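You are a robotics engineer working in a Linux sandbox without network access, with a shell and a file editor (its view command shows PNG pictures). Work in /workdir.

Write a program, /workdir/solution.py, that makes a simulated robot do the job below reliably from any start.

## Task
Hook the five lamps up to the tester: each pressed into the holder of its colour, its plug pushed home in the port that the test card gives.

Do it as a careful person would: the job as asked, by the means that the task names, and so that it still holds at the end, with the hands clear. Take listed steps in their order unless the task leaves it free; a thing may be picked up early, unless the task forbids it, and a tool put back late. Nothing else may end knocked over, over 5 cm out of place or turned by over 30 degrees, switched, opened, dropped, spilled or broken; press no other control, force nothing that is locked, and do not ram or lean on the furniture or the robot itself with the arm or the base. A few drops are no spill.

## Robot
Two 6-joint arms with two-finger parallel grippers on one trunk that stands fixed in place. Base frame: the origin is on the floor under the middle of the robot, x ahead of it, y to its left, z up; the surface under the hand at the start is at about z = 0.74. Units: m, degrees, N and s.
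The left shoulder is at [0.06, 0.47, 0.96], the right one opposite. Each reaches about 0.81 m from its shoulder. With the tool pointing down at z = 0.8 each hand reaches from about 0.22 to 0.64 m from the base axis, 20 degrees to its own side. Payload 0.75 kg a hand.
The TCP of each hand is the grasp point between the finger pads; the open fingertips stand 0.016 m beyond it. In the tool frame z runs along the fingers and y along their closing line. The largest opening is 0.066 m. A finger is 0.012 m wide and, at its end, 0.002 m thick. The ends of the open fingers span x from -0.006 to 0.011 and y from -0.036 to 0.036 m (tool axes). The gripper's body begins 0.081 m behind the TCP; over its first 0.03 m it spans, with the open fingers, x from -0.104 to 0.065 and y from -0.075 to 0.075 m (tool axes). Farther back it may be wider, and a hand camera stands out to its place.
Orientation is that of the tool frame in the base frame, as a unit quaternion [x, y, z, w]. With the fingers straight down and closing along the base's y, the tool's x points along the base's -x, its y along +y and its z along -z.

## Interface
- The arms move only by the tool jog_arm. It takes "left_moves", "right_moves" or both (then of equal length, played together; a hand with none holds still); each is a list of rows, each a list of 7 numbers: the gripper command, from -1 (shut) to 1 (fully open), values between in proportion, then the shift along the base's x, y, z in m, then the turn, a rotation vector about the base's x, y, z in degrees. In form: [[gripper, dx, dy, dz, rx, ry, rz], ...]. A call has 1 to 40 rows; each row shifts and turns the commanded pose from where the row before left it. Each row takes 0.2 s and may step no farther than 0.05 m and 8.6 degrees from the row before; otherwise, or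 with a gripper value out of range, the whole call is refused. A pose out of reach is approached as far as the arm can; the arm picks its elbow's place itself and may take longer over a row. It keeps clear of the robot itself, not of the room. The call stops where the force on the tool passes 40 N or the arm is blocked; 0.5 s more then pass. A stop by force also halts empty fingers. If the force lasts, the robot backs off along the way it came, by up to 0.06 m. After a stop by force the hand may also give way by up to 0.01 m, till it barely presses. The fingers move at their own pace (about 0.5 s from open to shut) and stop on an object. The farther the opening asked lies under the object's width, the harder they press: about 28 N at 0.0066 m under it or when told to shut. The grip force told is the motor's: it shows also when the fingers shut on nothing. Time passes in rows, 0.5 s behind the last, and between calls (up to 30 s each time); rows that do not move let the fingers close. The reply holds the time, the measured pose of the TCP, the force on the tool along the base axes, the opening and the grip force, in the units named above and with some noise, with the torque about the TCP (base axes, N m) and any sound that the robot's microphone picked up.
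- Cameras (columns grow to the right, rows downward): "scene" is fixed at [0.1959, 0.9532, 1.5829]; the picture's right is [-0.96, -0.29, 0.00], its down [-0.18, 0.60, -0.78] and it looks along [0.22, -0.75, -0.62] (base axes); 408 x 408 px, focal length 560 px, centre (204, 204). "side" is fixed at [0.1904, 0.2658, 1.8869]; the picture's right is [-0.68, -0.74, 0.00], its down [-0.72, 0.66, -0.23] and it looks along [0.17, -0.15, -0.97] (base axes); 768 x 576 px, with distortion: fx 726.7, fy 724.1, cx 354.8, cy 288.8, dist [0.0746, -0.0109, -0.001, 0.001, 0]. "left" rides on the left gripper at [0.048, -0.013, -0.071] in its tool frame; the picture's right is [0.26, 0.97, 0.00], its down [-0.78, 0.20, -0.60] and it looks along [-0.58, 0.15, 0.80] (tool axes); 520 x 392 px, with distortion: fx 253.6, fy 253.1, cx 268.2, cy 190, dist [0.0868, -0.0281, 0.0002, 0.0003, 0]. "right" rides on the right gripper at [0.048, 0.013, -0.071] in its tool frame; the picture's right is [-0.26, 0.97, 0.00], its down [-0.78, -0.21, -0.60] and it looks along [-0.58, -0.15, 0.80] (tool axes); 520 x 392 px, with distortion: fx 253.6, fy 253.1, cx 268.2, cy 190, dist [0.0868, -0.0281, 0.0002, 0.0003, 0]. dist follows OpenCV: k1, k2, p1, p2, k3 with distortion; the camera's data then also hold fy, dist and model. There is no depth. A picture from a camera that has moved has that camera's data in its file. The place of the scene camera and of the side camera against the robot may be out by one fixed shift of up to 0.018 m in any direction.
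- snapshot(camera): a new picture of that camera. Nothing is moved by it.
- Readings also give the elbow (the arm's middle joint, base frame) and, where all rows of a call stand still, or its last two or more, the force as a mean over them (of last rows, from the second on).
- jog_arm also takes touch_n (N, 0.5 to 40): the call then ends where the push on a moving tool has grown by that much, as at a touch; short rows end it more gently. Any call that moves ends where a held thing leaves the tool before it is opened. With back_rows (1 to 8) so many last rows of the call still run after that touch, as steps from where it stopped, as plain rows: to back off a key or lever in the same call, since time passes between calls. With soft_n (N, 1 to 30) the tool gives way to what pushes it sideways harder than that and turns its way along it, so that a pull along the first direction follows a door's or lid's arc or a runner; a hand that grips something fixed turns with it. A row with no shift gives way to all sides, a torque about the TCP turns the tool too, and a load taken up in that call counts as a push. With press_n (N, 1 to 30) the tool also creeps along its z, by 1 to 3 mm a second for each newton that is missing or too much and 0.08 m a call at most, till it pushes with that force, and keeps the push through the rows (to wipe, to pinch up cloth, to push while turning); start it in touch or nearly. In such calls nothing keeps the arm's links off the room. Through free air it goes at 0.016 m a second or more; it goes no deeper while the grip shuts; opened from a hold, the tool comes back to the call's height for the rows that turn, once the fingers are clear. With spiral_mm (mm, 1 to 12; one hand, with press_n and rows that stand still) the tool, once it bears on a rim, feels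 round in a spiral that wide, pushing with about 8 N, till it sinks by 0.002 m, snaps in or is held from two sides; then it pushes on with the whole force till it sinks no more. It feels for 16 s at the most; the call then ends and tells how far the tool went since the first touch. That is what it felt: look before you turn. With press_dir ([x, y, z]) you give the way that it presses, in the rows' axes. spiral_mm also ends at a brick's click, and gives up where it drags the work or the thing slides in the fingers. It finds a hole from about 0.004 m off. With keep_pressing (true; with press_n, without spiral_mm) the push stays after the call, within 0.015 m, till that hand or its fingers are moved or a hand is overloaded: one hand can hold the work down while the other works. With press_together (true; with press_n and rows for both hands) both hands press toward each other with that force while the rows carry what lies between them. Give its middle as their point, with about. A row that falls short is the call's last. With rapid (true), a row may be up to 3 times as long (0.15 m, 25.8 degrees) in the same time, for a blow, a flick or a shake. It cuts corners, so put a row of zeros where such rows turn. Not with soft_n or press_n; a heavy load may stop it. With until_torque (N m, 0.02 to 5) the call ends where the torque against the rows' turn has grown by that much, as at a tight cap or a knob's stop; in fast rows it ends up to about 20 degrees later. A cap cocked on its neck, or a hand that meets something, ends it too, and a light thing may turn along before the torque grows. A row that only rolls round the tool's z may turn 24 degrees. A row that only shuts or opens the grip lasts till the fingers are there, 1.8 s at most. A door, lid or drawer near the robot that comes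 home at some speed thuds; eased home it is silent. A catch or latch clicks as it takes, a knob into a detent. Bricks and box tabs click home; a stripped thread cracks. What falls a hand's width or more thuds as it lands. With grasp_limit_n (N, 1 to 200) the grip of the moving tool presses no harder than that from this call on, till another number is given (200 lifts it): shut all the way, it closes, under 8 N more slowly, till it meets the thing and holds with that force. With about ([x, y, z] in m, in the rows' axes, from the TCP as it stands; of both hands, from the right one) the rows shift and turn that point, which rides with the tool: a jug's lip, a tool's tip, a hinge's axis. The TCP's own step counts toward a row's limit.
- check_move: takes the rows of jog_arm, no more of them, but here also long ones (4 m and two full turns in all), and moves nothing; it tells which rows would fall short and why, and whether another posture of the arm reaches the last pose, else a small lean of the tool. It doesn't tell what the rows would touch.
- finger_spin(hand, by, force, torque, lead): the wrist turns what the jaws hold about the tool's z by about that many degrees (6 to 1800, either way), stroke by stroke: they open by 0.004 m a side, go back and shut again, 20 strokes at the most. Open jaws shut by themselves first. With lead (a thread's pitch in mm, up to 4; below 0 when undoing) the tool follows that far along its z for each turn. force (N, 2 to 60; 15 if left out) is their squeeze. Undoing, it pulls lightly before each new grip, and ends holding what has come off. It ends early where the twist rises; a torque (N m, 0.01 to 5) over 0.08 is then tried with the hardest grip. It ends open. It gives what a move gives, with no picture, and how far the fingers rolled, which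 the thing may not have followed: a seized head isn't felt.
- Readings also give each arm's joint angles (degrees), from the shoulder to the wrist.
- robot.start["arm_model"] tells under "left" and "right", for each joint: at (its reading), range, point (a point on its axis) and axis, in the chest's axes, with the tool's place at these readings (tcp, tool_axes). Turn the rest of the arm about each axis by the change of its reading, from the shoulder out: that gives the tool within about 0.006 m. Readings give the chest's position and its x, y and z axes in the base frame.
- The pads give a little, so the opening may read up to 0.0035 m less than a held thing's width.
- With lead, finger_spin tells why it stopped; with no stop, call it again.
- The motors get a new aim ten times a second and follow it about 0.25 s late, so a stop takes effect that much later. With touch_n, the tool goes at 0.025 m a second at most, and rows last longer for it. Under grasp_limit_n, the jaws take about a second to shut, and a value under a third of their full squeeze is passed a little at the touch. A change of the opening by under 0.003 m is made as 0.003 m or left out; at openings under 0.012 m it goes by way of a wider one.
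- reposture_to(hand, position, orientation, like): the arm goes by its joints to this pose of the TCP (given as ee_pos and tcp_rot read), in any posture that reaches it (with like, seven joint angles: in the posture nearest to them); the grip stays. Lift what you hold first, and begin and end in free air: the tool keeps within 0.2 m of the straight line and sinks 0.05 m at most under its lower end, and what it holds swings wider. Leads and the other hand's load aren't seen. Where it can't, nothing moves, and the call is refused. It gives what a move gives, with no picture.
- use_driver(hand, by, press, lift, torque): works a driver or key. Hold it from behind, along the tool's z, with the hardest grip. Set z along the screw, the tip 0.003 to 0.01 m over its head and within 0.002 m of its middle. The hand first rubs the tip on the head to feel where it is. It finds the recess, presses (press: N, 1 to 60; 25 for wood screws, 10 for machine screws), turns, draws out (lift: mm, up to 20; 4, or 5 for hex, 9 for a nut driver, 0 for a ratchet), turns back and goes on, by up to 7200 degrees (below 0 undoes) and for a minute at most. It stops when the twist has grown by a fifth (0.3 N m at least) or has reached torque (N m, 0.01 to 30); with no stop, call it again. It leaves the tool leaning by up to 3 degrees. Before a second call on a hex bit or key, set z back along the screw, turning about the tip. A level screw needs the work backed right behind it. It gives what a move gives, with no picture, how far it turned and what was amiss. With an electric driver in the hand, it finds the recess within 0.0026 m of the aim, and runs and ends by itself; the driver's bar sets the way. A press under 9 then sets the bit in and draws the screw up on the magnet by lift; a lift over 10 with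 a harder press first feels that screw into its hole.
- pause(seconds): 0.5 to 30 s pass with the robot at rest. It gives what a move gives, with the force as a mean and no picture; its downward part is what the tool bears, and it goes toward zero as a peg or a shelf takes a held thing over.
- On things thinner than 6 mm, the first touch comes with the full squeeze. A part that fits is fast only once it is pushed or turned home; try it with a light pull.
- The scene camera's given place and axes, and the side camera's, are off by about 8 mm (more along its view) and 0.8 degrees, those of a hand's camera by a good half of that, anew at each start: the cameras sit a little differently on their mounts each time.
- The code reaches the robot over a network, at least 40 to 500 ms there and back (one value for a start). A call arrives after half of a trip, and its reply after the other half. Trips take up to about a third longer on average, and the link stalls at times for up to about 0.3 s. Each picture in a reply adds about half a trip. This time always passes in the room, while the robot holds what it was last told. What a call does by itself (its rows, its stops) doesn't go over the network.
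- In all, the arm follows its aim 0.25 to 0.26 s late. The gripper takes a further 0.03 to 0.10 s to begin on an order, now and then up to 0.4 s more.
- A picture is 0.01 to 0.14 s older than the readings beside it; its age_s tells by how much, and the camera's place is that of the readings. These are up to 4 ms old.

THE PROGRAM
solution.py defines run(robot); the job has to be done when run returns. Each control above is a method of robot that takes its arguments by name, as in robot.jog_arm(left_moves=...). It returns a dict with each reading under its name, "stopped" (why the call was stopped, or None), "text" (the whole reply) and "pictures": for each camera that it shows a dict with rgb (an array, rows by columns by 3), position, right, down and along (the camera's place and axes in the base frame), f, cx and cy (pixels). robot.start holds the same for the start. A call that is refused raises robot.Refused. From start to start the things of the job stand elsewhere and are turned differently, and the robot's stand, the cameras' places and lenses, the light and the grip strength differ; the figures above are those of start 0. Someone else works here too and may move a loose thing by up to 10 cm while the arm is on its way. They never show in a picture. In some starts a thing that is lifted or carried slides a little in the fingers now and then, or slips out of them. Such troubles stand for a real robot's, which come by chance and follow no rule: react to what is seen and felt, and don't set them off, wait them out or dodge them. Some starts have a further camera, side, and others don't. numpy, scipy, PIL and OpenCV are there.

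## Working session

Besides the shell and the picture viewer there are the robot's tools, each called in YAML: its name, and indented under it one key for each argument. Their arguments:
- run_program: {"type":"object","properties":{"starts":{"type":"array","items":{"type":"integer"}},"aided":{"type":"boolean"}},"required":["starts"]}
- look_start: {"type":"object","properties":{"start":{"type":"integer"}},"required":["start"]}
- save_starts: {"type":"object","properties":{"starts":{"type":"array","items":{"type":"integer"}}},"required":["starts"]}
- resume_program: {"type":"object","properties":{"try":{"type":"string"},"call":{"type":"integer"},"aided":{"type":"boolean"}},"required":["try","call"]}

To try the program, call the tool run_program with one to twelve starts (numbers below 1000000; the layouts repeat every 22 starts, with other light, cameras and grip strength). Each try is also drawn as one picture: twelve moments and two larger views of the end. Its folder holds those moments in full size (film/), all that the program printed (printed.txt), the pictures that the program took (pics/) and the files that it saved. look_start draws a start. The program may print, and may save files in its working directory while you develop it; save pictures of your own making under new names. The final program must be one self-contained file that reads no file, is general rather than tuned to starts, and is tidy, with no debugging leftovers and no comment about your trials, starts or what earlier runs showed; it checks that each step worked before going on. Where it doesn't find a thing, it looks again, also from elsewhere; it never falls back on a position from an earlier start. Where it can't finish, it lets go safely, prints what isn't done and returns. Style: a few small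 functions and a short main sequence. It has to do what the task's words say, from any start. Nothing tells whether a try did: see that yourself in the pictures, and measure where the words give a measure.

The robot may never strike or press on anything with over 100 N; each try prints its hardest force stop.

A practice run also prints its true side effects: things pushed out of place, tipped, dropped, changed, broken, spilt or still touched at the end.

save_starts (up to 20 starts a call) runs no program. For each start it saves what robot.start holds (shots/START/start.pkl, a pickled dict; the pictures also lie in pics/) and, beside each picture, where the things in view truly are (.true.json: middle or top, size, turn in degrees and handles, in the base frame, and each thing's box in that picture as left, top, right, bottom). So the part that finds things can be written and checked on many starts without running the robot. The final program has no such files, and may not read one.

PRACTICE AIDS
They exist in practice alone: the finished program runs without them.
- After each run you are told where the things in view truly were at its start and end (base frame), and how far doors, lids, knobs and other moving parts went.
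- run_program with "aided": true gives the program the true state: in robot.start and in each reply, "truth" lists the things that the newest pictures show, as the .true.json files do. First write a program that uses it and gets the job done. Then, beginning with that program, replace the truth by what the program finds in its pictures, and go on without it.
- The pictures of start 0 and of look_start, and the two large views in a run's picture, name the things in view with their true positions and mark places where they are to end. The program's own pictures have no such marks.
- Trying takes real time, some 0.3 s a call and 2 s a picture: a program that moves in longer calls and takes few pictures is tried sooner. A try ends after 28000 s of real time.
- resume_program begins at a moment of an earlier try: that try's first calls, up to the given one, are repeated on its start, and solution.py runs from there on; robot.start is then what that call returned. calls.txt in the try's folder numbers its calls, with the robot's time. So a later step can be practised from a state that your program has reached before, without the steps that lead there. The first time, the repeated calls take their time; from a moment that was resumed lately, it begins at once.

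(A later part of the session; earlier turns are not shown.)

```bash
cd /workdir/w && sed -n 1,330p p4_job.py
```

```text
# ---------------------------------------------------------------- planning

BODY = pose([0, 0, 0.6]), [0.192, 0.6, 0.243]
AREA = list(grid([0.25, 0.37, 0.49, 0.61], np.arange(-0.45, 0.46, 0.15)).reshape(-1, 2))


def hand_points(opening):
    """Points along the gripper's outermost edges, in the tool's frame."""
    y = opening / 2
    edges = [([-0.004, y + 0.001, 0.017], [-0.028, y + 0.008, -0.06]), ([0.01, y + 0.002, 0.017], [0.02, y + 0.026, -0.03]),
             ([0.02, y + 0.026, -0.03], [0.02, 0.078, -0.075]), ([0.02, 0.078, -0.075], [-0.035, 0.078, -0.075]),
             ([-0.035, 0.078, -0.075], [-0.11, 0.02, -0.075]), ([0.03, 0.015, -0.055], [0.07, 0.025, -0.07]), ([0.07, 0.025, -0.07], [0.045, 0.03, -0.2]),
             ([-0.02, 0.078, -0.12], [-0.03, 0.045, -0.23])]
    half = np.vstack([np.linspace(a, b, 6) for a, b in edges])
    return np.vstack([half, half * [1, -1, 1]])


def clearance(tools, opening, boxes):
    """The least distance from the hand to the boxes (pose of the middle, half sizes) for each tool pose."""
    points = hand_points(opening) @ tools[:, :3, :3].swapaxes(1, 2) + tools[:, None, :3, 3]
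    beyond = np.array([abs(place(inv(M), points)) - half for M, half in boxes])
    return (norm(np.maximum(beyond, 0), axis=3) + np.minimum(beyond.max(3), 0)).min((0, 2))


def crowding(room, scale):
    return np.exp(np.minimum(-room / scale, 5))


def in_socket(goal):
    return goal[2, 3] > -0.04


def tip(thing, arm, socket):
    """Where the tip of a held thing's pin is, in a socket's frame."""
    return place(inv(socket) @ arm.pose @ arm.held, thing.PIN * X)


class Move:
    """One hand's way of taking a thing to a goal in the tester's frame: the angle of its grip, and its roll at either end."""

    def __init__(self, cost, arm, goal, angle, pick_roll, put_roll):
        self.cost, self.arm, self.goal, self.angle = cost, arm, goal, angle
        self.pick_roll, self.put_roll = turn('X', pick_roll), turn('X', put_roll)

    def grip(self, thing):
        return self.pick_roll @ thing.grip(self.angle, not upright(thing.pose))


class Job:
    ROLLS = np.arange(-180, 180, 10)

    def __init__(self, robot):
        self.arms = left, right = Arm(robot, 'left'), Arm(robot, 'right')
        left.other, right.other = right, left
        self.lamps, self.plugs = ({colour: kind(colour) for colour in PAINT} for kind in (Lamp, Plug))
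        self.things = [*self.lamps.values(), *self.plugs.values()]
        self.tester = self.colours = self.racks = self.front = None

    def obstacles(self, but=None):
        """The robot's body, the tester, the lamps and the plugs in its ports, as boxes."""
        boxes = [BODY]
        if self.tester is not None:
            boxes.append((self.tester @ pose(-0.0275 * Z), [0.055, 0.13, 0.0275]))
        standing = [thing for thing in self.things if thing.pose is not None and (isinstance(thing, Lamp) or thing.seat is not None)]
        return boxes + [thing.box(thing.pose) for thing in standing if thing is not but]

    def effort(self, arm, tools, opening, thing=None, margin=0.012):
        """The cost of each tool pose, from the arm's posture and from what is near the hand."""
        busy = [] if arm.other.held is None else arm.other.boxes()
        return arm.strain(tools) + crowding(clearance(tools, opening, self.obstacles(thing) + busy), margin)

    def grip_costs(self, arm, thing, M, lying):
        """The cost of holding the thing at pose M, for each of its grips and each roll about its axis."""
        rolls = np.array([M @ turn('X', roll) for roll in self.ROLLS])
        tools = (rolls @ np.array([thing.grip(angle, lying) for angle in thing.ANGLES])[:, None]).reshape(-1, 4, 4)
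        table = (pose([0.4, 0, min(TABLE, M[2, 3] - 0.006) - 0.11]), [1, 1, 0.1])
        room = clearance(tools, thing.WIDTH + 0.018, self.obstacles(thing) + [table])
        room = np.minimum(room, clearance(tools @ back(0.06), 0.03, [BODY]))
        askew = tools[:, 2, 1] / (0.25 if M[2, 3] < TABLE + 0.018 else 0.7)
        cost = arm.strain(tools) + 0.5 * arm.strain(tools @ back(0.09)) + 0.6 * crowding(room, 0.004) + askew ** 2
        return (cost + 100 * (tools[:, 2, 2] > -0.45)).reshape(len(thing.ANGLES), -1)

    def best_move(self, thing, start, goal, arms=None):
        """The easiest way for one hand to take the thing from a pose to a goal. A lamp's lead should end up towards the robot,
        and a plug's push should not have too long a lever on the shoulder."""
        liking = np.minimum(list(thing.ANGLES.values()), 50 if in_socket(goal) else 0.3)[:, None, None]
        first, last = self.ROLLS[:, None], self.ROLLS
        twist = upright(start) * (first / 60) ** 4 + upright(goal) * (((last - first) / 70) ** 2 + (last / 110) ** 2 + (last / 75) ** 4)
        corners = isinstance(thing, Plug) * 0.3 * (((first + 45) % 90 - 45) / 10) ** 2
        moves, end = [], self.tester @ goal
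        for arm in arms or self.arms:
            pick, put = (self.grip_costs(arm, thing, M, not upright(start)) for M in (start, end))
            lever = in_socket(goal) * abs(np.cross(end[:3, 3] - arm.shoulder, end[:3, 0])[2])
            failed = np.array([sum(0.5 + 0.5 * (abs(move.angle - angle) < 8) for move in thing.failures[-4:] if move.arm is arm) for angle in thing.ANGLES])
            cost = pick[:, :, None] + put[:, None] + liking + failed[:, None, None] + twist + corners + crowding(0.62 - lever, 0.05)
            a, i, j = np.unravel_index(cost.argmin(), cost.shape)
            moves.append(Move(cost.min(), arm, goal, list(thing.ANGLES)[a], self.ROLLS[i], self.ROLLS[j]))
        return min(moves, key=lambda move: move.cost)

    def by_way_of(self, thing, stop):
        """The first of two moves that take a thing home with a stop on the way, at the cost of both."""
        move = self.best_move(thing, thing.pose, stop)
        move.cost += 1 + self.best_move(thing, self.tester @ stop, thing.home).cost
        return move

    def free_holders(self, thing):
        taken = [lamp.seat for lamp in self.lamps.values() if lamp.seat is not None]
        return [holder(k) for k in range(5) if isinstance(thing, Lamp) and all(apart(holder(k), seat) > 0.01 for seat in taken)]

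    def stops(self, thing):
        """Where a thing can be put down for another grip: in a free holder, or on the table in front of the tester."""
        spots = [pose([x, y, thing.WIDTH / 2 - 0.055]) for x in (-0.14, -0.2) for y in (0, -0.08, 0.08, -0.16, 0.16)]
        spots.sort(key=lambda spot: self.unfit(thing, self.tester @ spot) + abs(spot[1, 3]))
        return self.free_holders(thing) + [spot @ turn('Z', yaw) for spot in spots[:4] for yaw in (-50, 0, 50) if not upright(thing.pose)]

    def plan(self, thing):
        moves = [self.best_move(thing, thing.pose, thing.home)]
        if moves[0].cost > 2 and not thing.at_home():
            moves += [self.by_way_of(thing, stop) for stop in self.stops(thing)]
        return min(moves, key=lambda move: move.cost)

    def covers(self, colour, M):
        """How likely the lead of this colour, once it is hooked up, comes down on a loose thing at pose M."""
        if M is None:
            return 0.5
        x, y, _ = place(inv(self.tester), M[:3, 3])
        ends = sorted(things[colour].home[1, 3] for things in (self.lamps, self.plugs))
        return ramp(x, -0.28, -0.19) * ramp(abs(y - np.clip(y, *ends)), 0.1, 0.04)

    def unfit(self, thing, M):
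        """The cost of a loose thing lying at pose M: among the hooked-up leads, beyond its lead's reach,
        by the racks, or farther out than anything lay at first, where the table may end."""
        buried = max((self.covers(colour, M) for colour, plug in self.plugs.items() if plug.seat is not None), default=0)
        far = isinstance(thing, Plug) * crowding(LEAD - apart(self.tester @ self.lamps[thing.colour].home, M), 0.012)
        x, y, _ = M[:3, 3]
        room = [2 * (x - self.front), norm(self.racks - [x, y], axis=1).min() - 0.06, y + 0.025 - self.racks[:, 1].min(), self.racks[:, 1].max() + 0.025 - y]
        return 3 * buried + far + crowding(np.array(room), 0.02).sum()

    def order(self):
        """The order of the colours that leaves a free holder for each hand-over and buries no loose plug under a lead."""
        homes, costs = {colour: k for k, colour in enumerate(self.colours)}, {}
        for (colour, lamp), k in itertools.product(self.lamps.items(), range(5)):
            costs[colour, k] = 0 if lamp.pose is None else (self.best_move(lamp, lamp.pose, lamp.home) if k == homes[colour] else self.by_way_of(lamp, holder(k))).cost

        def cost(order):
            moves = sum(min(costs[colour, homes[later]] for later in order[i:]) for i, colour in enumerate(order))
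            return moves + 1.5 * sum(self.covers(earlier, self.plugs[later].pose) for earlier, later in itertools.combinations(order, 2))
        return min(itertools.permutations(self.colours), key=cost)

    # ------------------------------------------------------------ looking

    def use(self, arm):
        """Sends idle hands other than this one out of the way."""
        for other in self.arms:
            if other is not arm and other.held is None and apart(other.pose, other.rest) > 0.05:
                other.travel(other.rest, 0.03)
        return arm

    def perch(self, spot, offset, arms, plumb=1.0):
        """The easiest way for a hand to stand at an offset (in its own axes) from a spot: the cost, the hand and its pose."""
        leans = grid(np.arange(-75, 76, 15), np.arange(0, 51, 10)).reshape(-1, 2)
        tools = np.array([pose(spot) @ leaning(*lean) @ pose(offset) for lean in leans])
        liking = plumb * norm((leans - [0, 12]) / [60, 35], axis=1) ** 2
        arm, costs = min(((arm, self.effort(arm, tools, 0.066) + liking) for arm in arms), key=lambda item: item[1].min())
        return costs.min(), arm, tools[costs.argmin()]

    def hover(self, spot, offset, arms):
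        _, arm, tool = self.perch(spot, offset, arms)
        if arm.held is None:
            arm.grip = 1.0
        self.use(arm).travel(tool, 0.03)
        return arm

    def overlook(self, spot, arms=None, distance=0.18):
        return self.hover(spot, [0.04, 0, -distance], arms or self.arms).look()

    def see_tester(self, view, doubt, least=0.55):
        """Measures the tester anew, and with it what sits in it; tells whether it shows."""
        model = tester_model(self.colours, [ball for thing in self.things for ball in thing.balls()])
        M, share = fit(view, model, self.tester, [doubt] * 3 + [doubt / 3] * 3, least)
        for seek in (lambda: swing_tester(view, self.tester, self.colours), lambda: spot_tester(view, self.colours)[0]):
            guess = seek() if share < 0.65 else None
            if guess is not None:
                M, share = max((M, share), fit(view, model, guess, [8, 8, 8, 3, 3, 3], least), key=lambda item: item[1])
        if M is not None:
            self.tester = M
            for thing in self.things:
                thing.pose = thing.pose if thing.seat is None else M @ thing.seat
        return M is not None

    def find_tester(self, arms=None):
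        middle = np.array([0.5, -0.03, TESTER_TOP]) if self.tester is None else self.tester[:3, 3]
        for shift in ([0, 0], [-0.09, 0], [0.06, -0.1], [0.06, 0.1], [-0.07, -0.12], [-0.07, 0.12], [0.1, 0], [-0.16, 0]):
            view = self.overlook(middle + [*shift, 0] + 0.03 * X, arms, 0.22)
            guess, colours = spot_tester(view, self.colours)
            if guess is not None:
                self.tester, self.colours = guess, colours
                if self.see_tester(view, 7):
                    return view
        raise Setback('the tester was not found')

    def read_card(self):
        """The port (from 0) for each colour. The fingers hide part of the card, so its two columns are read from different places."""
        colours = digits = None
        for ahead, side in itertools.product((0.12, 0.07, 0.17), (-0.13, 0.13, -0.2, 0.2, -0.06, 0.06)):
            if (digits if side < 0 else colours) is None:
                view = self.overlook(self.tester[:3, 3] + [ahead, side, 0], distance=0.22)
                faces = [card_face(view, self.tester, yaw) for yaw in (0, -10, 10, -20, 20)]
                sure, reading = max((read_digits(*face) for face in faces), key=lambda item: item[0])
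                digits = digits or (reading if sure > 0.45 else None)
                colours = colours or next(filter(None, (read_dots(*face) for face in faces)), None)
        if not (colours and digits):
            raise Setback('the test card could not be read')
        return dict(zip(colours, digits))

    def see_seated(self, view, thing):
        """Tells whether the thing shows in its socket, and notes whether it is all the way home there."""
        seat = self.tester @ thing.seat
        M, _ = thing.measure(view, seat, [4, 1.5, 1.5, 4, 4, 4])
        if M is not None:
            thing.pose, thing.done = M, thing.snapped and abs((inv(seat) @ M)[0, 3]) < 0.004
        return M is not None

    def may_lie(self, thing, view, spots, level, reach):
        """Which of some spots at one level the thing can be at."""
        x, y, _ = place(inv(self.tester), spots).T
        ok = (norm(spots - view.eye, axis=1) < 0.4) & (((abs(x) < 0.065) & (abs(y) < 0.14)) == (level > TESTER_TOP))
        lamp = self.lamps[thing.colour]
        if thing is not lamp and lamp.pose is not None:
            ok &= (x < 0.08) & (norm(spots - lamp.pose[:3, 3], axis=1) < LEAD + 0.05)
        for other in (lamp, thing):
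            if other.seat is not None or other is not thing and other.pose is not None:
                ok &= norm(np.cross(unit(spots - view.eye), place(other.pose, other.MIDDLE) - view.eye), axis=1) > 1.2 * other.WIDTH
        return ok if thing.pose is None else ok & (norm(spots - thing.pose[:3, 3], axis=1) < reach)

    def sight(self, view, thing, sure, reach=1.0):
        """Looks for a thing in a picture: in its socket, if it has one, or else within reach of where it was."""
        if thing.seat is not None and self.see_seated(view, thing):
            return True
        last, found = thing.pose, []
        guesses = thing.candidates(view, lambda spots, level: self.may_lie(thing, view, spots, level, reach))
        if last is not None:
            unturned = [pose(place(M, thing.MIDDLE), last[:3, :3]) @ pose(-thing.MIDDLE) for M in guesses if upright(M) == upright(last)]
            guesses = [M for M in guesses if not (upright(M) and upright(last))] + [M for M in unturned if upright(M) or reach < 1 and apart(M, last) < 0.04]
        for guess in guesses:
            M, merit = thing.measure(view, guess, [5, 5, 5, 1, 3, 3] if upright(guess) else [4, 4, 5, 4, 4, 8])
            unlikely = isinstance(thing, Lamp) and not (upright(guess) or thing.handled) or thing.seat is not None
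            found.append((merit - 0.2 * unlikely - (0.25 * apart(guess, last) / reach if last is not None else 0), M))
        merit, M = max(found, key=lambda item: item[0], default=(0, None))
        if merit > sure:
            thing.pose, thing.seat, thing.snapped = M, None, False
        return merit > sure

    def see_held(self, view, thing, arm):
        """Measures how the thing sits in the fingers, where it may have slid or tipped."""
        pivot, fits = pose(thing.STATION * X), []
        for angle in (0, -14, 14, -28, 28):
            M, share = fit(view, thing.model, arm.pose @ arm.held @ pivot @ turn('Y', angle) @ inv(pivot), [3, 0.4, 2, 1, 5, 1], 0.42)
            fits.append((M, 0 if M is None else share - abs(angle) / 400))
            if share > 0.7:
                break
        M, _ = max(fits, key=lambda item: item[1])
        if M is None:
            raise Setback(f'the {thing.name} does not show in the fingers')
        arm.held = inv(arm.pose) @ M
        middle, half = thing.box(M)
        view.hide(place(middle, half * list(itertools.product((-1, 1), repeat=3))))

    def survey(self):
        """Looks over the table until each lamp has shown, and where the plugs lie."""
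        x, y, _ = self.tester[:3, 3]
        first = [[x + 0.02, y - 0.27], *([max(x - 0.2, 0.27), y + side] for side in (-0.16, 0, 0.18)), [x + 0.02, y + 0.3]]
        for i, spot in enumerate(first + sorted(AREA, key=lambda spot: norm([spot[0] - x, abs(spot[1] - y) / 2 - 0.14]))):
            if i >= len(first) and all(lamp.pose is not None for lamp in self.lamps.values()):
                break
            view = self.overlook([*spot, TABLE + 0.02], distance=0.22)
            for thing in self.things:
                if thing.pose is None:
                    self.sight(view, thing, 0.95)
        self.racks = np.array([lamp.pose[:2, 3] for lamp in self.lamps.values() if lamp.pose is not None] + [[x, y - 0.15], [x, y + 0.15]])
        self.front = max(min([plug.pose[0, 3] for plug in self.plugs.values() if plug.pose is not None] + [x - 0.18]), 0.245)

    def find(self, thing):
        """Looks for a thing where it should be, then farther and farther away and with less and less demand; tells whether it showed."""
        lamp = self.lamps[thing.colour]
        expected = self.tester[:2, 3] - [0.2, 0] if thing.pose is None else thing.pose[:2, 3]
        if thing is not lamp and lamp.pose is not None:
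            way = expected - lamp.pose[:2, 3]
            expected = lamp.pose[:2, 3] + unit(way) * min(norm(way), LEAD - 0.06)
        for sure, count in ((0.92, 3), (0.8, 9), (0.65, 18)):
            for spot in [expected] + sorted(AREA, key=lambda spot: norm(spot - expected))[:count]:
                view = self.overlook([*spot, TABLE + 0.02])
                self.see_tester(view, 9)
                if self.sight(view, thing, sure):
                    return True
        return False

    # ------------------------------------------------------------ handling

    def approach(self, thing, move):
        """Brings a hand to where it can take the thing, and plans anew on what it sees from there."""
        opening = thing.WIDTH + (0.016, 0.01, 0.022)[len(thing.failures) % 3]
        for attempt in range(5):
            if move.cost > 12:
                raise Setback(f'no hand can get at the {thing.name}')
            arm = self.use(move.arm)
            arm.grip = opening / 0.033 - 1
            arm.travel(thing.pose @ move.grip(thing) @ back(0.09))
            view = arm.look()
            self.see_tester(view, 7)
            if not self.sight(view, thing, 0.55, 0.15):
                raise Setback(f'the {thing.name} is not where it was')
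            for lamp in self.lamps.values():
                if lamp is not thing and lamp.seat is None and lamp.pose is not None and apart(lamp.pose, thing.pose) < 0.15:
                    self.sight(view, lamp, 0.85, 0.15)
            move = self.best_move(thing, thing.pose, move.goal, [arm])
            if move.cost > 2 + 2 * attempt:
                move = self.plan(thing)
            step = gap(arm.pose, thing.pose @ move.grip(thing) @ back(0.09))
            if move.arm is arm and norm(step[:3]) < 0.045 + 0.02 * attempt and norm(step[3:]) < 0.5 + 0.25 * attempt:
                return move
        raise Setback(f'the {thing.name} could not be made out')

    def pick(self, thing, move):
        arm, grip = move.arm, move.grip(thing)
        run_up = arm.run_up((thing.pose @ grip)[:3, 2], 0.014)
        arm.land(thing.pose @ grip @ back(0.033), run_up, 0.006)
        M, _ = thing.locate(arm.look(), thing.pose, [4, 4, 4, 1, 2, 2] if upright(thing.pose) else [4, 4, 4, 2, 2, 5])
```

```bash
cd /workdir/w && sed -n 330,620p p4_job.py; cat p2_card.py
```

```text
        M, _ = thing.locate(arm.look(), thing.pose, [4, 4, 4, 1, 2, 2] if upright(thing.pose) else [4, 4, 4, 2, 2, 5])
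        if M is None:
            raise Setback(f'the {thing.name} does not show from near by')
        thing.pose, thing.handled = M, True
        if arm.land(M @ grip, run_up, 0.0018) > 0.009:
            raise Setback(f'the fingers did not get round the {thing.name}')
        arm.set_opening(0)
        if abs(arm.opening + 0.001 - thing.WIDTH) > 0.003:
            raise Setback(f'the {thing.name} was not gripped')
        grip = inv(move.pick_roll) @ grip
        grip[[0, 2], 3] = (inv(M @ move.pick_roll) @ arm.pose)[[0, 2], 3]
        arm.held = inv(grip)

    def lift(self, thing, arm):
        """Draws the thing out of its socket or off the table."""
        arm.jog(split(-0.045 * thing.pose[:3, 0] if upright(thing.pose) or thing.seat is not None else 0.045 * Z, 0.008))
        thing.seat = None

    def lay_out(self, lamp, arm):
        """If a held lamp's plug would end up in a bad place, lifts the lamp till the plug hangs free, sets that
        down in a better one and draws the lead straight, so that the plug lies flat and points away from the holder."""
        plug, home, high = self.plugs[lamp.colour], (self.tester @ lamp.home)[:2, 3], TABLE + LEAD + 0.04

        def trailing(way, length):
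            return pointing([*home + length * unit(way[:2]), TABLE + 0.006], np.r_[unit(way[:2]), 0])

        def above(spot, height):
            return self.perch([*spot[:2], height], -0.04 * X, [arm], 0.2)

        def onward(M):
            return min(self.best_move(plug, M, plug.home).cost, 3.5)
        if plug.seat is not None:
            return
        places = [trailing((self.tester @ turn('Z', yaw))[:3, 0], length) for yaw in range(108, 253, 8) for length in (TRAIL, 0.26, 0.2)]
        costs = [self.unfit(plug, M) + above(M[:3, 3], high)[0] + 5 * (TRAIL - norm(M[:2, 3] - home)) for M in places]
        cost, M = min(((costs[i] + onward(places[i]), places[i]) for i in np.argsort(costs)[:20]), key=lambda item: item[0])
        if plug.pose is not None and norm(plug.pose[:2, 3] - home) > TRAIL - 0.03:
            plug.pose = trailing(plug.pose[:2, 3] - home, TRAIL)
        if plug.pose is None or self.unfit(plug, plug.pose) + onward(plug.pose) > cost + 0.3:
            halfway = (arm.pose + (M if plug.pose is None else plug.pose))[:3, 3] / 2
            arm.travel(above(halfway, high)[2], 0.03)
            for drawn, lower in ((0, 0), (0, 0.06), (0.15, 0.11), (0.25, 0.205)):
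                arm.travel(above(place(M, -drawn * X), high - lower)[2], 0.03)
            plug.pose = M

    def aim(self, thing, move, distance):
        """The tool's pose that has the pin this far before its socket."""
        return self.tester @ move.goal @ move.put_roll @ pose(-(thing.PIN + distance) * X) @ inv(move.arm.held)

    def see_both(self, thing, arm, doubt):
        """Measures the held thing and the tester in one picture; tells whether the tester shows."""
        view = arm.look()
        self.see_held(view, thing, arm)
        return self.see_tester(view, doubt, 0.4)

    def carry(self, thing, move):
        """Carries the thing to a place from which the hand can see all of the tester."""
        arm = move.arm
        for _ in range(3):
            arm.travel(pose(place(self.tester, [-0.015, move.goal[1, 3], 0]), self.aim(thing, move, 0)[:3, :3]) @ back(0.12))
            before = self.tester
            if not self.see_both(thing, arm, 8):
                self.find_tester([arm])
            elif apart(before, self.tester) < 0.035:
                return
        raise Setback('the tester could not be made out')

    def reconsider(self, thing, move):
        """Suits the roll at the socket to the way the thing sits in the fingers; a lamp that can't get there goes to another holder."""
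        options = list(itertools.product([move.goal] + self.free_holders(thing), range(-60, 61, 10)))
        tools = np.array([self.tester @ goal @ move.put_roll @ turn('X', roll) @ pose(-0.025 * X) @ inv(move.arm.held) for goal, roll in options])
        costs = self.effort(move.arm, tools, thing.WIDTH, thing, 0.004) + [(roll / 30) ** 2 + 3 * (goal is not move.goal) for goal, roll in options]
        if costs.min() > 8:
            raise Setback(f'the {thing.name} sits askew in the fingers')
        goal, roll = options[costs.argmin()]
        move.goal, move.put_roll = goal, move.put_roll @ turn('X', roll)

    def line_up(self, thing, move, beside):
        """Brings the pin just before its socket, or as far beside that as asked. The readings' error changes
        on the way down, so the pin and the socket are measured again until the hand has all but got there."""
        arm = move.arm
        self.carry(thing, move)
        self.reconsider(thing, move)
        arm.go(pose(0.03 * Z) @ self.aim(thing, move, 0.012), 0.015)
        run_up = arm.run_up((self.tester @ move.goal)[:3, 0], 0.006)
        for doubt in (6, 4, 2.5, 2.5, 2.5):
            if not self.see_both(thing, arm, doubt):
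                raise Setback('the tester does not show from near by')
            lookout = self.aim(thing, move, 0.006)
            step = gap(arm.pose, lookout)
            if norm(step[:3]) < 0.005 and norm(step[3:]) < np.radians(3):
                break
            if arm.strain(lookout[None])[0] > 5:
                raise Setback('the socket is out of reach')
            arm.land(lookout, run_up, 0.003)
        socket = self.tester @ move.goal
        for _ in range(4):
            miss = np.r_[-0.002, beside] - tip(thing, arm, socket)
            if norm(miss * [0.5, 1, 1]) > 0.001:
                arm.step(socket[:3, :3] @ miss * (1 if norm(miss) > 0.0015 else 0.7), run_up)

    def poke(self, thing, move):
        """Moves the pin on gently and tells whether it has entered the socket."""
        arm, socket = move.arm, self.tester @ move.goal
        arm.jog(split(0.008 * socket[:3, 0], 0.003))
        arm.bear(4.5 * socket[:3, 0])
        x, y, z = tip(thing, arm, socket)
        return x - 0.5 * np.hypot(y, z) > thing.ENTERED

    def hold_down(self, arm, y):
        """Sets a hand's shut fingertips on the tester's top, as near to the line y as it can, and bears down."""
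        busy = [(inv(self.tester) @ M, half) for M, half in arm.other.boxes()]
        if not self.see_tester(self.overlook(place(self.tester, [0, y / 2 + arm.shoulder[1] / 8, 0]), [arm]), 9):
            raise Setback('the other hand does not see the tester')
        spots = grid([-0.035, 0.035], np.arange(-0.108, 0.11, 0.024), [0]).reshape(-1, 3)
        outward = heading(place(self.tester, y * Y) - arm.shoulder)
        leans = [leaning(outward + yaw, tilt) @ turn('Z', roll) @ back(0.017) for yaw, tilt, roll in grid([-35, -18, 0, 18, 35], [25, 42, 55], [-95, -70, -35, 0, 35, 70, 95]).reshape(-1, 3)]
        tools = np.array([pose(spot + 0.012 * Z) @ leans for spot in place(self.tester, spots)]).reshape(-1, 4, 4)
        costs = arm.strain(tools) + crowding(clearance(tools, 0, self.obstacles()), 0.005) + crowding(clearance(inv(self.tester) @ tools, 0, busy) - 0.012, 0.008)
        choice = np.argmin(costs + 100 * (costs > 5) + np.repeat(abs(spots[:, 1] - y) * (8 + 200 * abs(y)) + 0.2 * (spots[:, 0] < 0), len(leans)))
        if costs[choice] > 5:
            raise Setback('the other hand cannot reach the tester')
        arm.grip = -1.0
        arm.travel(pose(0.03 * Z) @ tools[choice])
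        if arm.land(tools[choice], arm.run_up(-Z, 0.006), 0.004) < 0.012:
            arm.bear(-7 * Z, -0.012 * Z)
            for _ in range(3):
                if norm(arm.force) < 27:
                    arm.bear(arm.push - min((32 - norm(arm.force)) / 1.5, 6) * Z)

    @contextlib.contextmanager
    def steadied(self, arm, y):
        """The tester would slide under a plug's push, so this hand holds it down meanwhile."""
        tester = self.tester
        with contextlib.suppress(Setback):
            self.hold_down(arm, y)
        self.tester = tester
        yield
        with contextlib.suppress(Setback):
            arm.bear(0 * Z, 0.03 * Z)
            arm.travel(arm.rest, 0.03)

    def press_home(self, thing, arm):
        """Pushes harder step by step, with a wiggle against the friction, till the thing snaps in or the hand has gone too far for that."""
        socket, start, aimed = self.tester @ thing.home, arm.pose, 0
        along, across, _ = socket[:3, :3].T
        wiggle = np.outer([1, 1, -1, -1, -1, -1, 1, 1], min(0.00125, 5 / arm.stiffness(across)) * across)
        with contextlib.nullcontext() if arm.snapped or upright(thing.home) else self.steadied(arm.other, thing.home[1, 3]), contextlib.suppress(Setback):
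            for step in range(11):
                if arm.snapped or tip(thing, arm, socket)[0] > 1.3 * thing.PIN:
                    break
                gone = np.clip(gap(start, arm.pose)[:3] @ along, aimed, thing.PIN / 2.5)
                more = np.clip((36 - norm(arm.force)) / 3, 0, 2.3) * (norm(arm.push) < 25)
                arm.bear(arm.push + more * unit(along - 0.25 * Z), (gone - aimed) * along, wiggle if step > 1 else ())
                aimed = gone
            arm.bear(0 * X)
        thing.snapped = thing.done = arm.snapped

    def let_go(self, arm):
        arm.held = None
        if arm.push.any():
            arm.bear(0 * X)
        if arm.grip == -1:
            arm.set_opening(arm.opening + 0.016)
        arm.jog(split(gap(arm.pose, arm.pose @ back(0.06)), 0.015))

    def set_down(self, thing, arm, goal, turns=(0,)):
        """Sets the thing down near a goal in front of the tester, where the table is bare and it can be taken again."""
        view = self.overlook(place(self.tester, goal[:3, 3]), [arm], 0.15)
        self.see_tester(view, 9)
        options = grid(np.arange(-0.04, 0.041, 0.02), np.arange(-0.08, 0.081, 0.02), turns).reshape(-1, 3)
        places = np.array([self.tester @ pose(goal[:3, 3] + [x, y, 0]) @ turn('Z', yaw) @ pose(R=goal[:3, :3]) for x, y, yaw in options])
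        around = grid(*2 * [np.linspace(-0.027, 0.027, 19)], [0]).reshape(-1, 3)
        costs = 6 * view.at(view.marks(), (places @ pose(thing.MIDDLE))[:, None, :3, 3] + around).mean(1) + norm(options[:, :2], axis=1) / 0.15
        costs += self.effort(arm, places @ inv(arm.held), arm.opening, thing, 0.005) + crowding(places[:, 0, 3] - self.front, 0.01)
        M = places[min(np.argsort(costs)[:10], key=lambda i: costs[i] + self.best_move(thing, places[i], thing.home).cost / 2)]
        arm.travel(pose(0.03 * Z) @ M @ inv(arm.held))
        arm.land(pose(0.005 * Z) @ M @ inv(arm.held), arm.run_up(-Z, 0.006), 0.003)
        thing.pose = pointing(M[:3, 3], M[:3, 0])

    def insert(self, thing, move):
        """Puts the pin into a socket, and presses it home if that is the thing's own."""
        arm = move.arm
        for beside in 0.001 * (thing.BEST_AIM + np.array([[0, 0], [0, 0], [-1.2, -0.5], [1.2, -0.5], [0, 1.2]])):
            arm.snapped = entered = False
            with contextlib.suppress(Setback):
                self.line_up(thing, move, beside)
                entered = self.poke(thing, move)
            if arm.opening < 0.006:
                raise Setback(f'the {thing.name} slipped out of the fingers')
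            if entered:
                thing.seat = move.goal @ move.put_roll @ (inv(move.pick_roll) if upright(move.goal) else np.eye(4))
                if thing.at_home():
                    self.press_home(thing, arm)
                if thing.done or not thing.at_home() or self.see_both(thing, arm, 4) and tip(thing, arm, self.tester @ thing.home)[0] > thing.PIN / 2:
                    thing.pose = self.tester @ thing.seat
                    return
            thing.seat = None
            arm.bear(0 * X, -0.03 * (self.tester @ move.goal)[:3, 0])
        raise Setback(f'the {thing.name} did not go into its socket')

    def advance(self, thing, move):
        """Takes the gripped thing to the move's goal and lets it go there."""
        if thing.at_home():
            move.arm.snapped = False
            self.press_home(thing, move.arm)
        else:
            self.lift(thing, move.arm)
            if isinstance(thing, Lamp) and move.goal is thing.home:
                self.lay_out(thing, move.arm)
            if in_socket(move.goal):
                self.insert(thing, move)
            else:
                self.set_down(thing, move.arm, move.goal @ move.put_roll)
        self.let_go(move.arm)

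    def recover(self, thing):
        """After a setback, sets down what is still held loose and takes the hands away."""
        for arm in self.arms:
            if arm.held is not None and thing.seat is None:
                M = arm.pose @ arm.held
                thing.pose = pose([*M[:2, 3], TABLE])
                with contextlib.suppress(Setback):
                    if arm.opening > 0.006:
                        arm.bear(0 * X, -0.025 * M[:3, 0])
                        self.set_down(thing, arm, pose([-0.14, arm.shoulder[1] / 12, -0.043], (inv(self.tester) @ M)[:3, :3]), (-40, -20, 0, 20, 40))
            with contextlib.suppress(Setback):
                if arm.held is not None or arm.pose[2, 3] < CLEAR - 0.07:
                    self.let_go(arm)

    def mount(self, thing):
        """Takes a thing home, in as many moves and attempts as that needs."""
        lost = isinstance(thing, Plug) or thing.pose is None or thing.handled
        for _ in range(8):
            move = None
            try:
                if thing.done or lost and not self.find(thing) or thing.done:
                    return
                move = self.plan(thing)
                move = self.approach(thing, move)
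                self.pick(thing, move)
                self.advance(thing, move)
                lost = False
            except Setback as setback:
                print(f'{setback}; trying again')
                self.recover(thing)
                lost = True
            if move and (lost or thing.at_home()):
                thing.failures.append(move)

    def check(self):
        """Takes back the mark 'done' from each thing that doesn't show at home, from any of several places."""
        doubted = [thing for thing in self.things if thing.done]
        for spot in ([-0.07, 0.06, 0], [-0.07, -0.06, 0], [-0.11, 0, 0], [-0.02, 0.12, 0], [-0.02, -0.12, 0]):
            if doubted:
                view = self.overlook(place(self.tester, spot), distance=0.15)
                if not self.see_tester(view, 9):
                    view = self.find_tester()
                doubted = [thing for thing in doubted if not (self.see_seated(view, thing) and thing.done)]
        for thing in doubted:
            thing.done = False


def run(robot):
    job = Job(robot)
    try:
        job.find_tester()
        ports = job.read_card()
        for k, colour in enumerate(job.colours):
            job.lamps[colour].home, job.plugs[colour].home = holder(k), port(ports[colour])
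        job.survey()
        order = job.order()
        for _ in range(2):
            for colour in order:
                job.mount(job.lamps[colour])
                if job.lamps[colour].done:
                    job.mount(job.plugs[colour])
            job.check()
            if all(thing.done for thing in job.things):
                break
    except Setback as setback:
        print(setback)
    with contextlib.suppress(Setback):
        job.use(None)
    missing = [thing.name for thing in job.things if not thing.done]
    print('Not done: ' + ', '.join(missing) if missing else 'All five lamps are hooked up.')


# ---------------------------------------------------------------- the card

DIGITS = """
..####  .####.  .####.  ...##.  ######
######  ##..##  ##..##  ..###.  ##....
######  ##..##  ##..##  ..###.  ##....
...###  ....##  ....##  .####.  #####.
...###  ...###  ..###.  .#.##.  ##..##
...###  ..###.  ....##  ##.##.  ....##
...###  .###..  ##..##  ######  ##..##
...###  ###...  ##..##  ######  ##..##
...###  ######  .####.  ...##.  .####.
"""


def card_face(view, tester, yaw):
    """The picture as if taken square on to a card that leans behind the tester, a pixel to the millimetre, and where it is not hidden."""
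    M = pose([tester[0, 3] + 0.135, tester[1, 3], TABLE]) @ turn('ZY', yaw, 30)
    uv = view.project(place(M, grid([0], np.arange(0.4, -0.4, -0.001), np.arange(0.4, -0.08, -0.001))[0].swapaxes(0, 1)))
    return sample(view.rgb, uv), sample(view.free, uv) > 0.9


def blobs(mask):
    _, labels, stats, middles = cv2.connectedComponentsWithStats(mask.astype(np.uint8))
    return [(*stats[i], middles[i], labels[y:y + h, x:x + w] == i) for i, (x, y, w, h, area) in enumerate(stats) if i and area > 40]


def column_error(points, rows):
    """How far points are from standing in these rows of an evenly spaced column, as a share of the spacing."""
    slope, start = np.polyfit(rows, points, 1)
    return norm(points - start - np.outer(rows, slope), axis=1).max() / norm(slope) if 30 < slope[1] < 90 and abs(slope[0]) < 0.6 * slope[1] else 1


def read_dots(face, seen):
    """The colours of the rows from the top down, or None. The white dot is told by the place that the others leave for it."""
    paper, dots = (likeness(face * 1.3, 'white') > 0.5) | ~seen, []
    for colour in PALEST:
        rounds = [(middle, colour) for x, y, w, h, area, middle, _ in blobs((likeness(face, colour) > 0.5) & seen)
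                  if 15 < min(w, h) and max(w, h) < 65 and area > 0.65 * w * h and paper[[y, y, y + h - 1, y + h - 1], [x, x + w - 1] * 2].sum() > 2]
        dots += rounds[:1]
    if len(dots) < 4:
        return None
    dots.sort(key=lambda dot: dot[0][1])
    points, colours = np.array([dot[0] for dot in dots]), [dot[1] for dot in dots]
    for white in range(5):
        rows = np.delete(np.arange(5), white)
        x, y = np.polyval(np.polyfit(rows, points, 1), white).round().astype(int)
        patch = np.s_[max(y - 8, 0):y + 9, max(x - 8, 0):x + 9]
        if column_error(points, rows) < 0.15 and paper[patch].mean() > 0.9:
            return colours[:white] + ['white'] + colours[white:] if seen[patch].any() else None


def read_digits(face, seen):
    """How sure the reading is, and the port numbers from the top down: the last glyph of each row, matched with the digits."""
    grey = face.mean(2)
    ink = (grey < 0.55 * cv2.blur(cv2.dilate(grey, np.ones((31, 31))), (15, 15))) | ~seen
    shapes = np.array([[[c == '#' for c in word] for word in row.split()] for row in DIGITS.strip().split('\n')], np.float32).swapaxes(0, 1)
    shapes = unit((shapes - shapes.mean((1, 2), keepdims=True)).reshape(5, -1))
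    glyphs = []
    for x, y, w, h, _, middle, mask in blobs(ink):
        band = ink[y + h // 4:y + h - h // 4]
        if 15 < h < 55 and 0.2 * h < w < 0.9 * h and x > h and band[:, x - h:x].mean() > 0.1 and not band[:, x + w:x + w + h // 3].any():
            small = cv2.resize(mask.astype(np.float32), (6, 9), interpolation=cv2.INTER_AREA).ravel()
            glyphs.append((np.array([x + w, y + h / 2]), shapes @ unit(small - small.mean())))
    best = (0, None)
    for five in itertools.combinations(sorted(sorted(glyphs, key=lambda g: -g[1].max())[:12], key=lambda g: g[0][1]), 5):
        if column_error(np.array([g[0] for g in five]), np.arange(5)) < 0.2:
            match = np.array([g[1] for g in five])
            rows, digits = linear_sum_assignment(-match)
            best = max(best, (match[rows, digits].min(), list(digits)), key=lambda item: item[0])
    return best
```

```bash
cd /workdir/w && ls ../runs | tail -14; cat lg.py t76.py t49.py ed.py; grep -n "not gripped\|=====" ../runs/037*118*/log.txt | head -40
```

```text
036_start8
036_start9
037_start110
037_start111
037_start112
037_start113
037_start115
037_start116
037_start118
037_start121
037_start125
037_start126
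037_start127
037_start128
"""lg.py RUN [from to [level]]  level 0 key events, 1 + looks & good fits, 2 all"""
import sys,glob,re
for d in sorted(glob.glob('/workdir/runs/'+sys.argv[1])):
  a,b=(int(sys.argv[2]),int(sys.argv[3])) if len(sys.argv)>3 else (0,99999); lv=int(sys.argv[4]) if len(sys.argv)>4 else 0
  n=''
  for l in open(d+'/log.txt'):
    try: c=int(l[:4])
    except ValueError: print(l.rstrip()); continue
    t=re.sub(' +',' ',l[10:].strip())
    if t.startswith('#'): n=t.split()[0]
    if not a<=c<=b or 'joints allow' in t and '|' not in t: continue
    t=re.sub(r"\w+ joints allow[^|]*\|?",'',t)
    t=re.sub(r"stops so far[^|]*\|?",'',t); t=t.replace('(the readings are from after the stop)','').replace('the commanded pose is now the measured one','reset')
    if t.strip()=='>': continue
    if lv<2 and (t.startswith('fit') and 'FAIL' in t and 'tester' not in t): continue
    if lv<2 and t.startswith('shift'): continue
    if lv<1 and (t.startswith(('fit','#','land','plan','see_held','see_seated','pick','find_tester','read_card','survey','recover','mount (done','> heard: snap','order')) or t=='pick' or re.match(r'(find \w+ \w+|press \d+ N)$',t)): continue
    print(c,n if lv<1 else '',t[:170])
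from off import *
ims=[]
for a in sys.argv[1:]:
    r,n=a.split(':'); run=runs('*'+r if '_' not in r else r)[-1]; n=int(n); v=view(run,n); F=[x for x in fits(run) if x[0]==n]
    h=max([x for x in F if x[1] not in('tester','finger')],key=lambda x:x[5]); T=max([x for x in F if x[1]=='tester'],key=lambda x:x[5],default=None)
    t=thing(h[1]); z=4; im=canvas(v,z); im=(255*(im/255)**.7).astype(np.uint8); M=h[2] if h[4] is None else h[4]; draw(v,t.model,M,im,z)
    c=(v.project(place(M,-.008*X))*z).astype(int)
    if T and T[4] is not None:
        for k in range(5):
            for S in (port(k),holder(k)): cv2.drawMarker(im,tuple(np.clip(v.project((T[4]@S)[:3,3])*z+1.5,-99,9999).astype(int).tolist()),(0,255,255),0,10)
    cv2.drawMarker(im,tuple((v.project(place(M,t.PIN*X))*z+1.5).astype(int).tolist()),(255,255,0),1,10)
    im=cv2.copyMakeBorder(im,190,190,190,190,0)[c[1]:c[1]+380,c[0]+30:c[0]+350].copy()
    cv2.putText(im,f'{r}:{n} {h[5]:.2f} T{T[5] if T else 0:.2f}',(3,18),0,.6,(0,255,255),2); ims.append(im)
ims+=[0*ims[0]]*(-len(ims)%4); cv2.imwrite('m2.png',np.vstack([np.hstack(ims[i:i+4]) for i in range(0,len(ims),4)]))
import sys,cv2; sys.path.insert(0,'/workdir/w')
from mont import mont
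L=[a.split(':') for a in sys.argv[3:]]; sc=float(sys.argv[1])/2
mont([cv2.resize(cv2.imread(f'/workdir/runs/{r}/looks/{int(n):03d}.jpg'),None,fx=sc,fy=sc,interpolation=cv2.INTER_AREA) for r,n in L],int(sys.argv[2]),'/workdir/w/m2.png',[r[-7:]+':'+n for r,n in L])
def edit(p,pairs):
    p='/workdir/w/'+p; s=open(p).read()
    for a,b in pairs:
        if isinstance(a,tuple):
            i=s.index(a[0]); j=s.index(a[1],i); s=s[:i]+b+s[j:]
        else:
            assert s.count(a)==1,(s.count(a),a); s=s.replace(a,b)
    open(p,'w').write(s)
79:  24    80 mount =========== red lamp
113:  50   146 mount =========== red plug
169:  86   235 mount =========== green lamp
235: 139   349 mount =========== green plug
315: 194   471 mount =========== orange lamp
349: 224   536 mount =========== orange plug
400: 251   604   !! SETBACK the orange plug was not gripped
401: 251   604  PRINT the orange plug was not gripped; trying again
427: 264   638   !! SETBACK the orange plug was not gripped
428: 264   638  PRINT the orange plug was not gripped; trying again
456: 277   680   !! SETBACK the orange plug was not gripped
457: 277   680  PRINT the orange plug was not gripped; trying again
483: 290   722   !! SETBACK the orange plug was not gripped
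484: 290   722  PRINT the orange plug was not gripped; trying again
516: 303   764   !! SETBACK the orange plug was not gripped
517: 303   764  PRINT the orange plug was not gripped; trying again
546: 316   807   !! SETBACK the orange plug was not gripped
547: 316   807  PRINT the orange plug was not gripped; trying again
579: 329   850   !! SETBACK the orange plug was not gripped
580: 329   850  PRINT the orange plug was not gripped; trying again
582: 331   852 mount =========== blue lamp
613: 367   922 mount =========== blue plug
668: 405  1013 mount =========== white lamp
701: 433  1071 mount =========== white plug
904: 500  1262 mount =========== orange plug
```

```bash
cd /workdir/w && python3 lg.py 037_start118 224 280 1 | cut -c1-150; cat off.py
```

```text
224  mount =========== orange plug
224  find orange plug
226  #50 look left [226. 103. 945.] [ 71. 9. 101. -12. 66. 76.]
226  fit tester 0.67 (462,-116,798 h-5 e1) FAIL
226  fit orange plug 0.77 (305,109,738 h145 e3) d[-6.5 -3.9 -8.4 -8.7 -3.2 1.1]
226  find -> (305,109,738 h145 e3) true [0.31, 0.113, 0.746] tilt 90
226  plan -> left cost 2.48 angle 180 rolls -180,-180 goal (-140,160,-49 h50 e0)
228  #51 look left [323. 94. 847.] [54. 31. 88. 2. 65. 19.]
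228  fit tester 0.89 (464,-116,802 h-5 e2) d[2.5 -0.5 4.3 -0.3 -0.6 0.2]
228  fit orange plug 0.88 (300,115,742 h145 e-2) d[-2.8 -0.8 -4.2 -2.8 1.8 0.9]
228  fit orange plug 0.85 (300,115,742 h145 e-1) d[-3.0 -1.0 -4.6 -2.8 3.7 -0.0]
228  approach -> left cost 0.73 angle 180 rolls -180,-180 goal (-140,160,-49 h50 e0)
229  land -> off [2.0 0.3 -0.0 0.2 0.1 0.2]
230  #52 look left [313. 104. 789.] [56. 32. 98. -1. 48. 21.]
230  fit orange plug 0.84 (301,114,738 h144 e-4) d[-1.2 -0.1 -4.0 0.5 2.0 -0.6]
233  land -> off [1.5 -1.7 -2.7 -0.4 -0.4 0.1]
234  pick -> opening 0.0108 off [0.9 0.0 -2.7 0.0 0.0 0.0]
235  set_down
237  #53 look left [283. 50. 901.] [ 66. 24. 88. -12. 63. 71.]
237  fit tester 0.88 (464,-122,802 h-5 e2) d[0.1 -5.5 -1.0 -0.3 0.3 -0.1]
239  land -> off [1.4 0.4 -0.4 -0.4 -0.5 -0.1]
239  set_down -> (318,31,745 h45 e0)
241  plan -> right cost 0.72 angle 25 rolls 0,0 goal (-56,0,-29 h0 e0)
244  #54 look right [281. -13. 849.] [ 68. 26. 100. -20. 32. 38.]
244  fit tester 0.93 (472,-95,804 h-1 e3) d[5.9 27.5 3.0 0.5 -1.3 4.1]
244  fit orange plug 0.81 (309,66,735 h109 e9) d[10.5 -13.2 -10.6 -12.3 -8.6 -0.3]
244  fit orange plug 0.79 (308,65,737 h110 e10) d[9.8 -11.6 -8.8 -20.2 -9.9 -0.1]
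244  fit orange plug 0.84 (302,55,748 h101 e-3) d[2.1 -0.7 3.3 1.9 -2.9 -7.4]
244  fit orange plug 0.64 (310,50,740 h80 e-27) d[-0.6 2.9 0.3 19.1 7.0 29.9]
246  #55 look right [311. -2. 846.] [ 55. 32. 90. 29. 43. -65.]
246  fit tester 0.73 (475,-101,801 h-0 e3) d[3.6 -6.5 -3.5 0.3 0.2 1.0]
246  fit orange plug 0.75 (305,45,749 h102 e-4) d[-0.5 -2.8 3.2 9.6 3.4 -6.4]
246  fit orange plug 0.77 (305,47,746 h102 e-3) d[2.0 -3.6 0.4 15.6 1.9 -6.4]
246  fit orange plug 0.81 (305,50,743 h102 e-2) d[4.7 -5.1 1.3 3.5 -3.4 -5.3]
246  fit orange plug 0.69 (305,42,749 h101 e-14) d[-6.2 -2.3 7.7 10.4 -16.1 -5.6]
246  fit orange plug 0.82 (305,50,743 h102 e-2) d[4.0 1.3 7.7 5.2 -23.6 16.4]
246  fit orange plug 0.75 (305,45,749 h102 e-4) d[-0.3 -1.2 3.8 9.4 0.9 1.0]
246  fit orange plug 0.78 (305,47,747 h102 e-3) d[2.0 -1.6 1.6 14.1 -0.3 1.2]
246  fit orange plug 0.81 (305,51,743 h102 e-1) d[5.7 -3.1 0.2 2.7 -0.6 2.2]
246  fit orange plug 0.70 (305,42,750 h101 e-15) d[-6.4 -1.0 7.9 7.3 -15.3 0.9]
246  fit orange plug 0.80 (305,50,744 h102 e-2) d[3.6 3.2 6.4 4.3 -18.3 21.3]
246  approach -> right cost 0.62 angle 30 rolls 0,0 goal (-56,0,-29 h0 e0)
248  land -> off [0.7 -0.7 0.4 0.8 -0.3 -0.0]
249  #56 look right [311. 16. 789.] [ 56. 41. 86. 34. 38. -71.]
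249  fit orange plug 0.67 (302,46,748 h103 e-2) d[-4.5 4.0 5.1 4.9 0.3 1.4]
249  fit orange plug 0.82 (302,52,743 h102 e-1) d[1.5 2.6 -0.0 34.2 0.0 0.2]
250  land -> off [-0.3 0.3 -0.3 0.9 -0.3 0.1]
251  !! SETBACK the orange plug was not gripped
251  PRINT the orange plug was not gripped; trying again
251  recover
253  find orange plug
256  #57 look left [236. 59. 928.] [ 72. 19. 90. -11. 69. 76.]
256  fit tester 0.41 (475,-101,801 h-0 e3) FAIL
256  fit tester 0.85 (466,-123,801 h-4 e2) d[-1.4 -3.2 -2.1 2.7 0.3 -1.8]
256  fit orange plug 0.91 (307,39,744 h99 e-2) d[-2.2 0.1 -2.1 -8.2 2.1 3.3]
256  fit orange plug 0.52 (450,-11,802 h161 e-2) d[1.7 0.6 0.7 3.8 2.6 5.3]
256  find -> (307,39,744 h99 e-2) true [0.308, 0.038, 0.748] tilt 90
256  plan -> right cost 1.22 angle 20 rolls 0,0 goal (-56,0,-29 h0 e0)
259  #58 look right [318. -9. 848.] [ 56. 34. 84. 16. 50. -51.]
259  fit tester 0.76 (474,-102,800 h-1 e3) d[6.6 21.7 -0.5 -0.2 -1.2 2.5]
259  fit orange plug 0.76 (306,45,751 h103 e-5) d[0.2 -2.1 4.8 8.7 4.8 -5.7]
259  fit orange plug 0.78 (306,47,749 h103 e-4) d[1.9 -2.6 2.7 12.4 3.8 -5.7]
259  fit orange plug 0.82 (306,51,744 h103 e-2) d[6.1 -4.5 1.1 2.9 -2.3 -5.1]
259  fit orange plug 0.73 (306,43,750 h102 e-14) d[-6.1 -1.7 9.1 10.0 -16.0 -4.6]
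259  fit orange plug 0.82 (306,52,743 h103 e-3) d[5.3 2.1 7.9 2.3 -22.5 15.2]
259  fit orange plug 0.77 (306,45,751 h103 e-5) d[0.0 -0.1 5.4 8.3 3.2 3.4]
259  fit orange plug 0.78 (306,47,749 h103 e-4) d[2.2 -0.3 3.1 12.4 2.5 3.3]
259  fit orange plug 0.83 (306,52,743 h103 e-2) d[7.1 -2.3 -0.9 1.7 2.3 2.7]
259  approach -> right cost 1.29 angle 20 rolls 0,0 goal (-56,0,-29 h0 e0)
261  land -> off [-0.2 -0.8 -0.7 0.7 -0.5 -0.2]
262  #59 look right [312. 26. 792.] [ 59. 44. 75. 17. 49. -54.]
262  fit orange plug 0.65 (305,48,749 h103 e-3) d[-3.7 1.8 5.8 5.8 1.0 -0.1]
262  fit orange plug 0.83 (304,52,745 h103 e-1) d[0.7 1.2 1.6 26.3 -1.3 0.7]
263  land -> off [-0.7 0.3 -0.8 0.1 0.3 -0.1]
264  !! SETBACK the orange plug was not gripped
264  PRINT the orange plug was not gripped; trying again
264  recover
266  find orange plug
269  #60 look left [236. 61. 930.] [ 71. 19. 90. -11. 69. 75.]
269  fit tester 0.38 (474,-102,800 h-1 e3) FAIL
269  fit tester 0.84 (465,-123,801 h-4 e1) d[0.4 -3.0 -1.2 2.4 0.7 -0.6]
269  fit orange plug 0.92 (308,40,742 h100 e-2) d[-1.3 0.5 -3.9 -8.3 2.0 4.2]
269  find -> (308,40,742 h100 e-2) true [0.309, 0.039, 0.748] tilt 90
269  plan -> right cost 2.09 angle 30 rolls 0,0 goal (-56,0,-29 h0 e0)
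272  #61 look right [322. -25. 841.] [ 52. 30. 94. 33. 41. -70.]
272  fit tester 0.76 (470,-103,801 h-1 e3) d[3.6 19.7 -0.2 -0.4 -1.9 2.6]
272  fit orange plug 0.76 (305,43,748 h104 e-7) d[-1.9 -2.4 2.0 7.4 6.9 -4.6]
272  fit orange plug 0.75 (305,45,747 h104 e-6) d[-0.3 -2.8 0.9 11.0 5.6 -4.6]
272  fit orange plug 0.82 (304,50,744 h104 e-2) d[4.4 -4.5 1.2 5.0 -1.4 -4.6]
272  fit orange plug 0.76 (305,43,748 h104 e-8) d[-2.2 -0.8 2.6 6.8 5.6 3.4]
272  fit orange plug 0.74 (305,45,747 h104 e-7) d[-0.5 -1.0 1.4 10.4 5.1 3.2]
272  fit orange plug 0.82 (304,50,743 h104 e-2) d[5.5 -2.6 -0.3 4.2 2.9 2.4]
272  plan -> right cost 2.10 angle 30 rolls 0,0 goal (-56,0,-29 h0 e0)
272  approach -> right cost 2.10 angle 30 rolls 0,0 goal (-56,0,-29 h0 e0)
274  land -> off [1.2 1.4 0.4 0.5 -0.5 -0.1]
275  #62 look right [311. 15. 790.] [ 55. 41. 85. 33. 40. -72.]
275  fit orange plug 0.68 (303,47,748 h105 e-3) d[-2.7 2.0 4.3 4.2 0.7 1.0]
275  fit orange plug 0.71 (303,52,744 h104 e-2) d[1.8 1.0 1.0 17.5 -0.3 0.6]
275  fit orange plug 0.79 (303,53,743 h104 e-2) d[3.0 0.5 -0.1 -0.4 -0.6 0.5]
275  fit orange plug 0.66 (303,47,747 h103 e-9) d[-6.0 1.8 7.7 6.3 -20.7 0.9]
275  fit orange plug 0.82 (303,52,744 h103 e-2) d[0.1 5.7 5.0 1.5 -19.5 19.6]
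276  land -> off [-0.7 -0.3 -0.1 1.3 -0.1 -0.3]
277  !! SETBACK the orange plug was not gripped
277  PRINT the orange plug was not gripped; trying again
277  recover
279  find orange plug
"""offline helpers"""
import sys,glob,pickle,re,time; sys.path.insert(0,'/workdir/w')
import core,dev
from core import *
from dev import mm,ps,draw
from mont import mont
def view(run,n):
    d=pickle.load(open(f'/workdir/runs/{run}/looks/{n:03d}.pkl','rb')); v=View(d['pic'],d['camera'])
    for side,hull in itertools.product((-1,1),FINGER_HULLS): v.hide(place(d['tool'],(hull+[0,d['opening']/2,0])*[1,side,1]))
    v.expose(); v.d=d; v.run,v.n=run,n
    return v
def canvas(v,z=2): return cv2.resize((255*(np.clip(v.d['pic']['rgb']/255.*v.rgb.mean()/v.d['pic']['rgb'].mean(),0,1))**.8).astype(np.uint8)[...,::-1],None,fx=z,fy=z,interpolation=cv2.INTER_CUBIC)
def crop(v,model,M,centre=None,r=55,z=3):
    im=canvas(v,z); 
    if M is not None and model: draw(v,model,M,im,z)
    c=(v.project(M[:3,3] if centre is None else centre)*z).astype(int); im=cv2.copyMakeBorder(im,*[r*z]*4,0); c=np.clip(c,0,[520*z,392*z])
    return im[c[1]:c[1]+2*r*z,c[0]:c[0]+2*r*z]
def fits(run): return pickle.load(open(f'/workdir/runs/{run}/fits.pkl','rb'))
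def thing(name): c,k=name.split(); return (Lamp if k=='lamp' else Plug)(c)
def truth(v,name):
    c,k=name.split(); return v.d['truth'].get(c+(' plate lamp' if k=='lamp' else ' lamp plug'))
def true_tester(v):
    T=v.d['truth'].get('lamp tester'); return T and pose([*T['centre'][:2],TESTER_TOP])@turn('Z',(T['yaw']+180)%180-90)
def runs(p): return sorted(d.split('/')[-1] for d in glob.glob('/workdir/runs/'+p))
```

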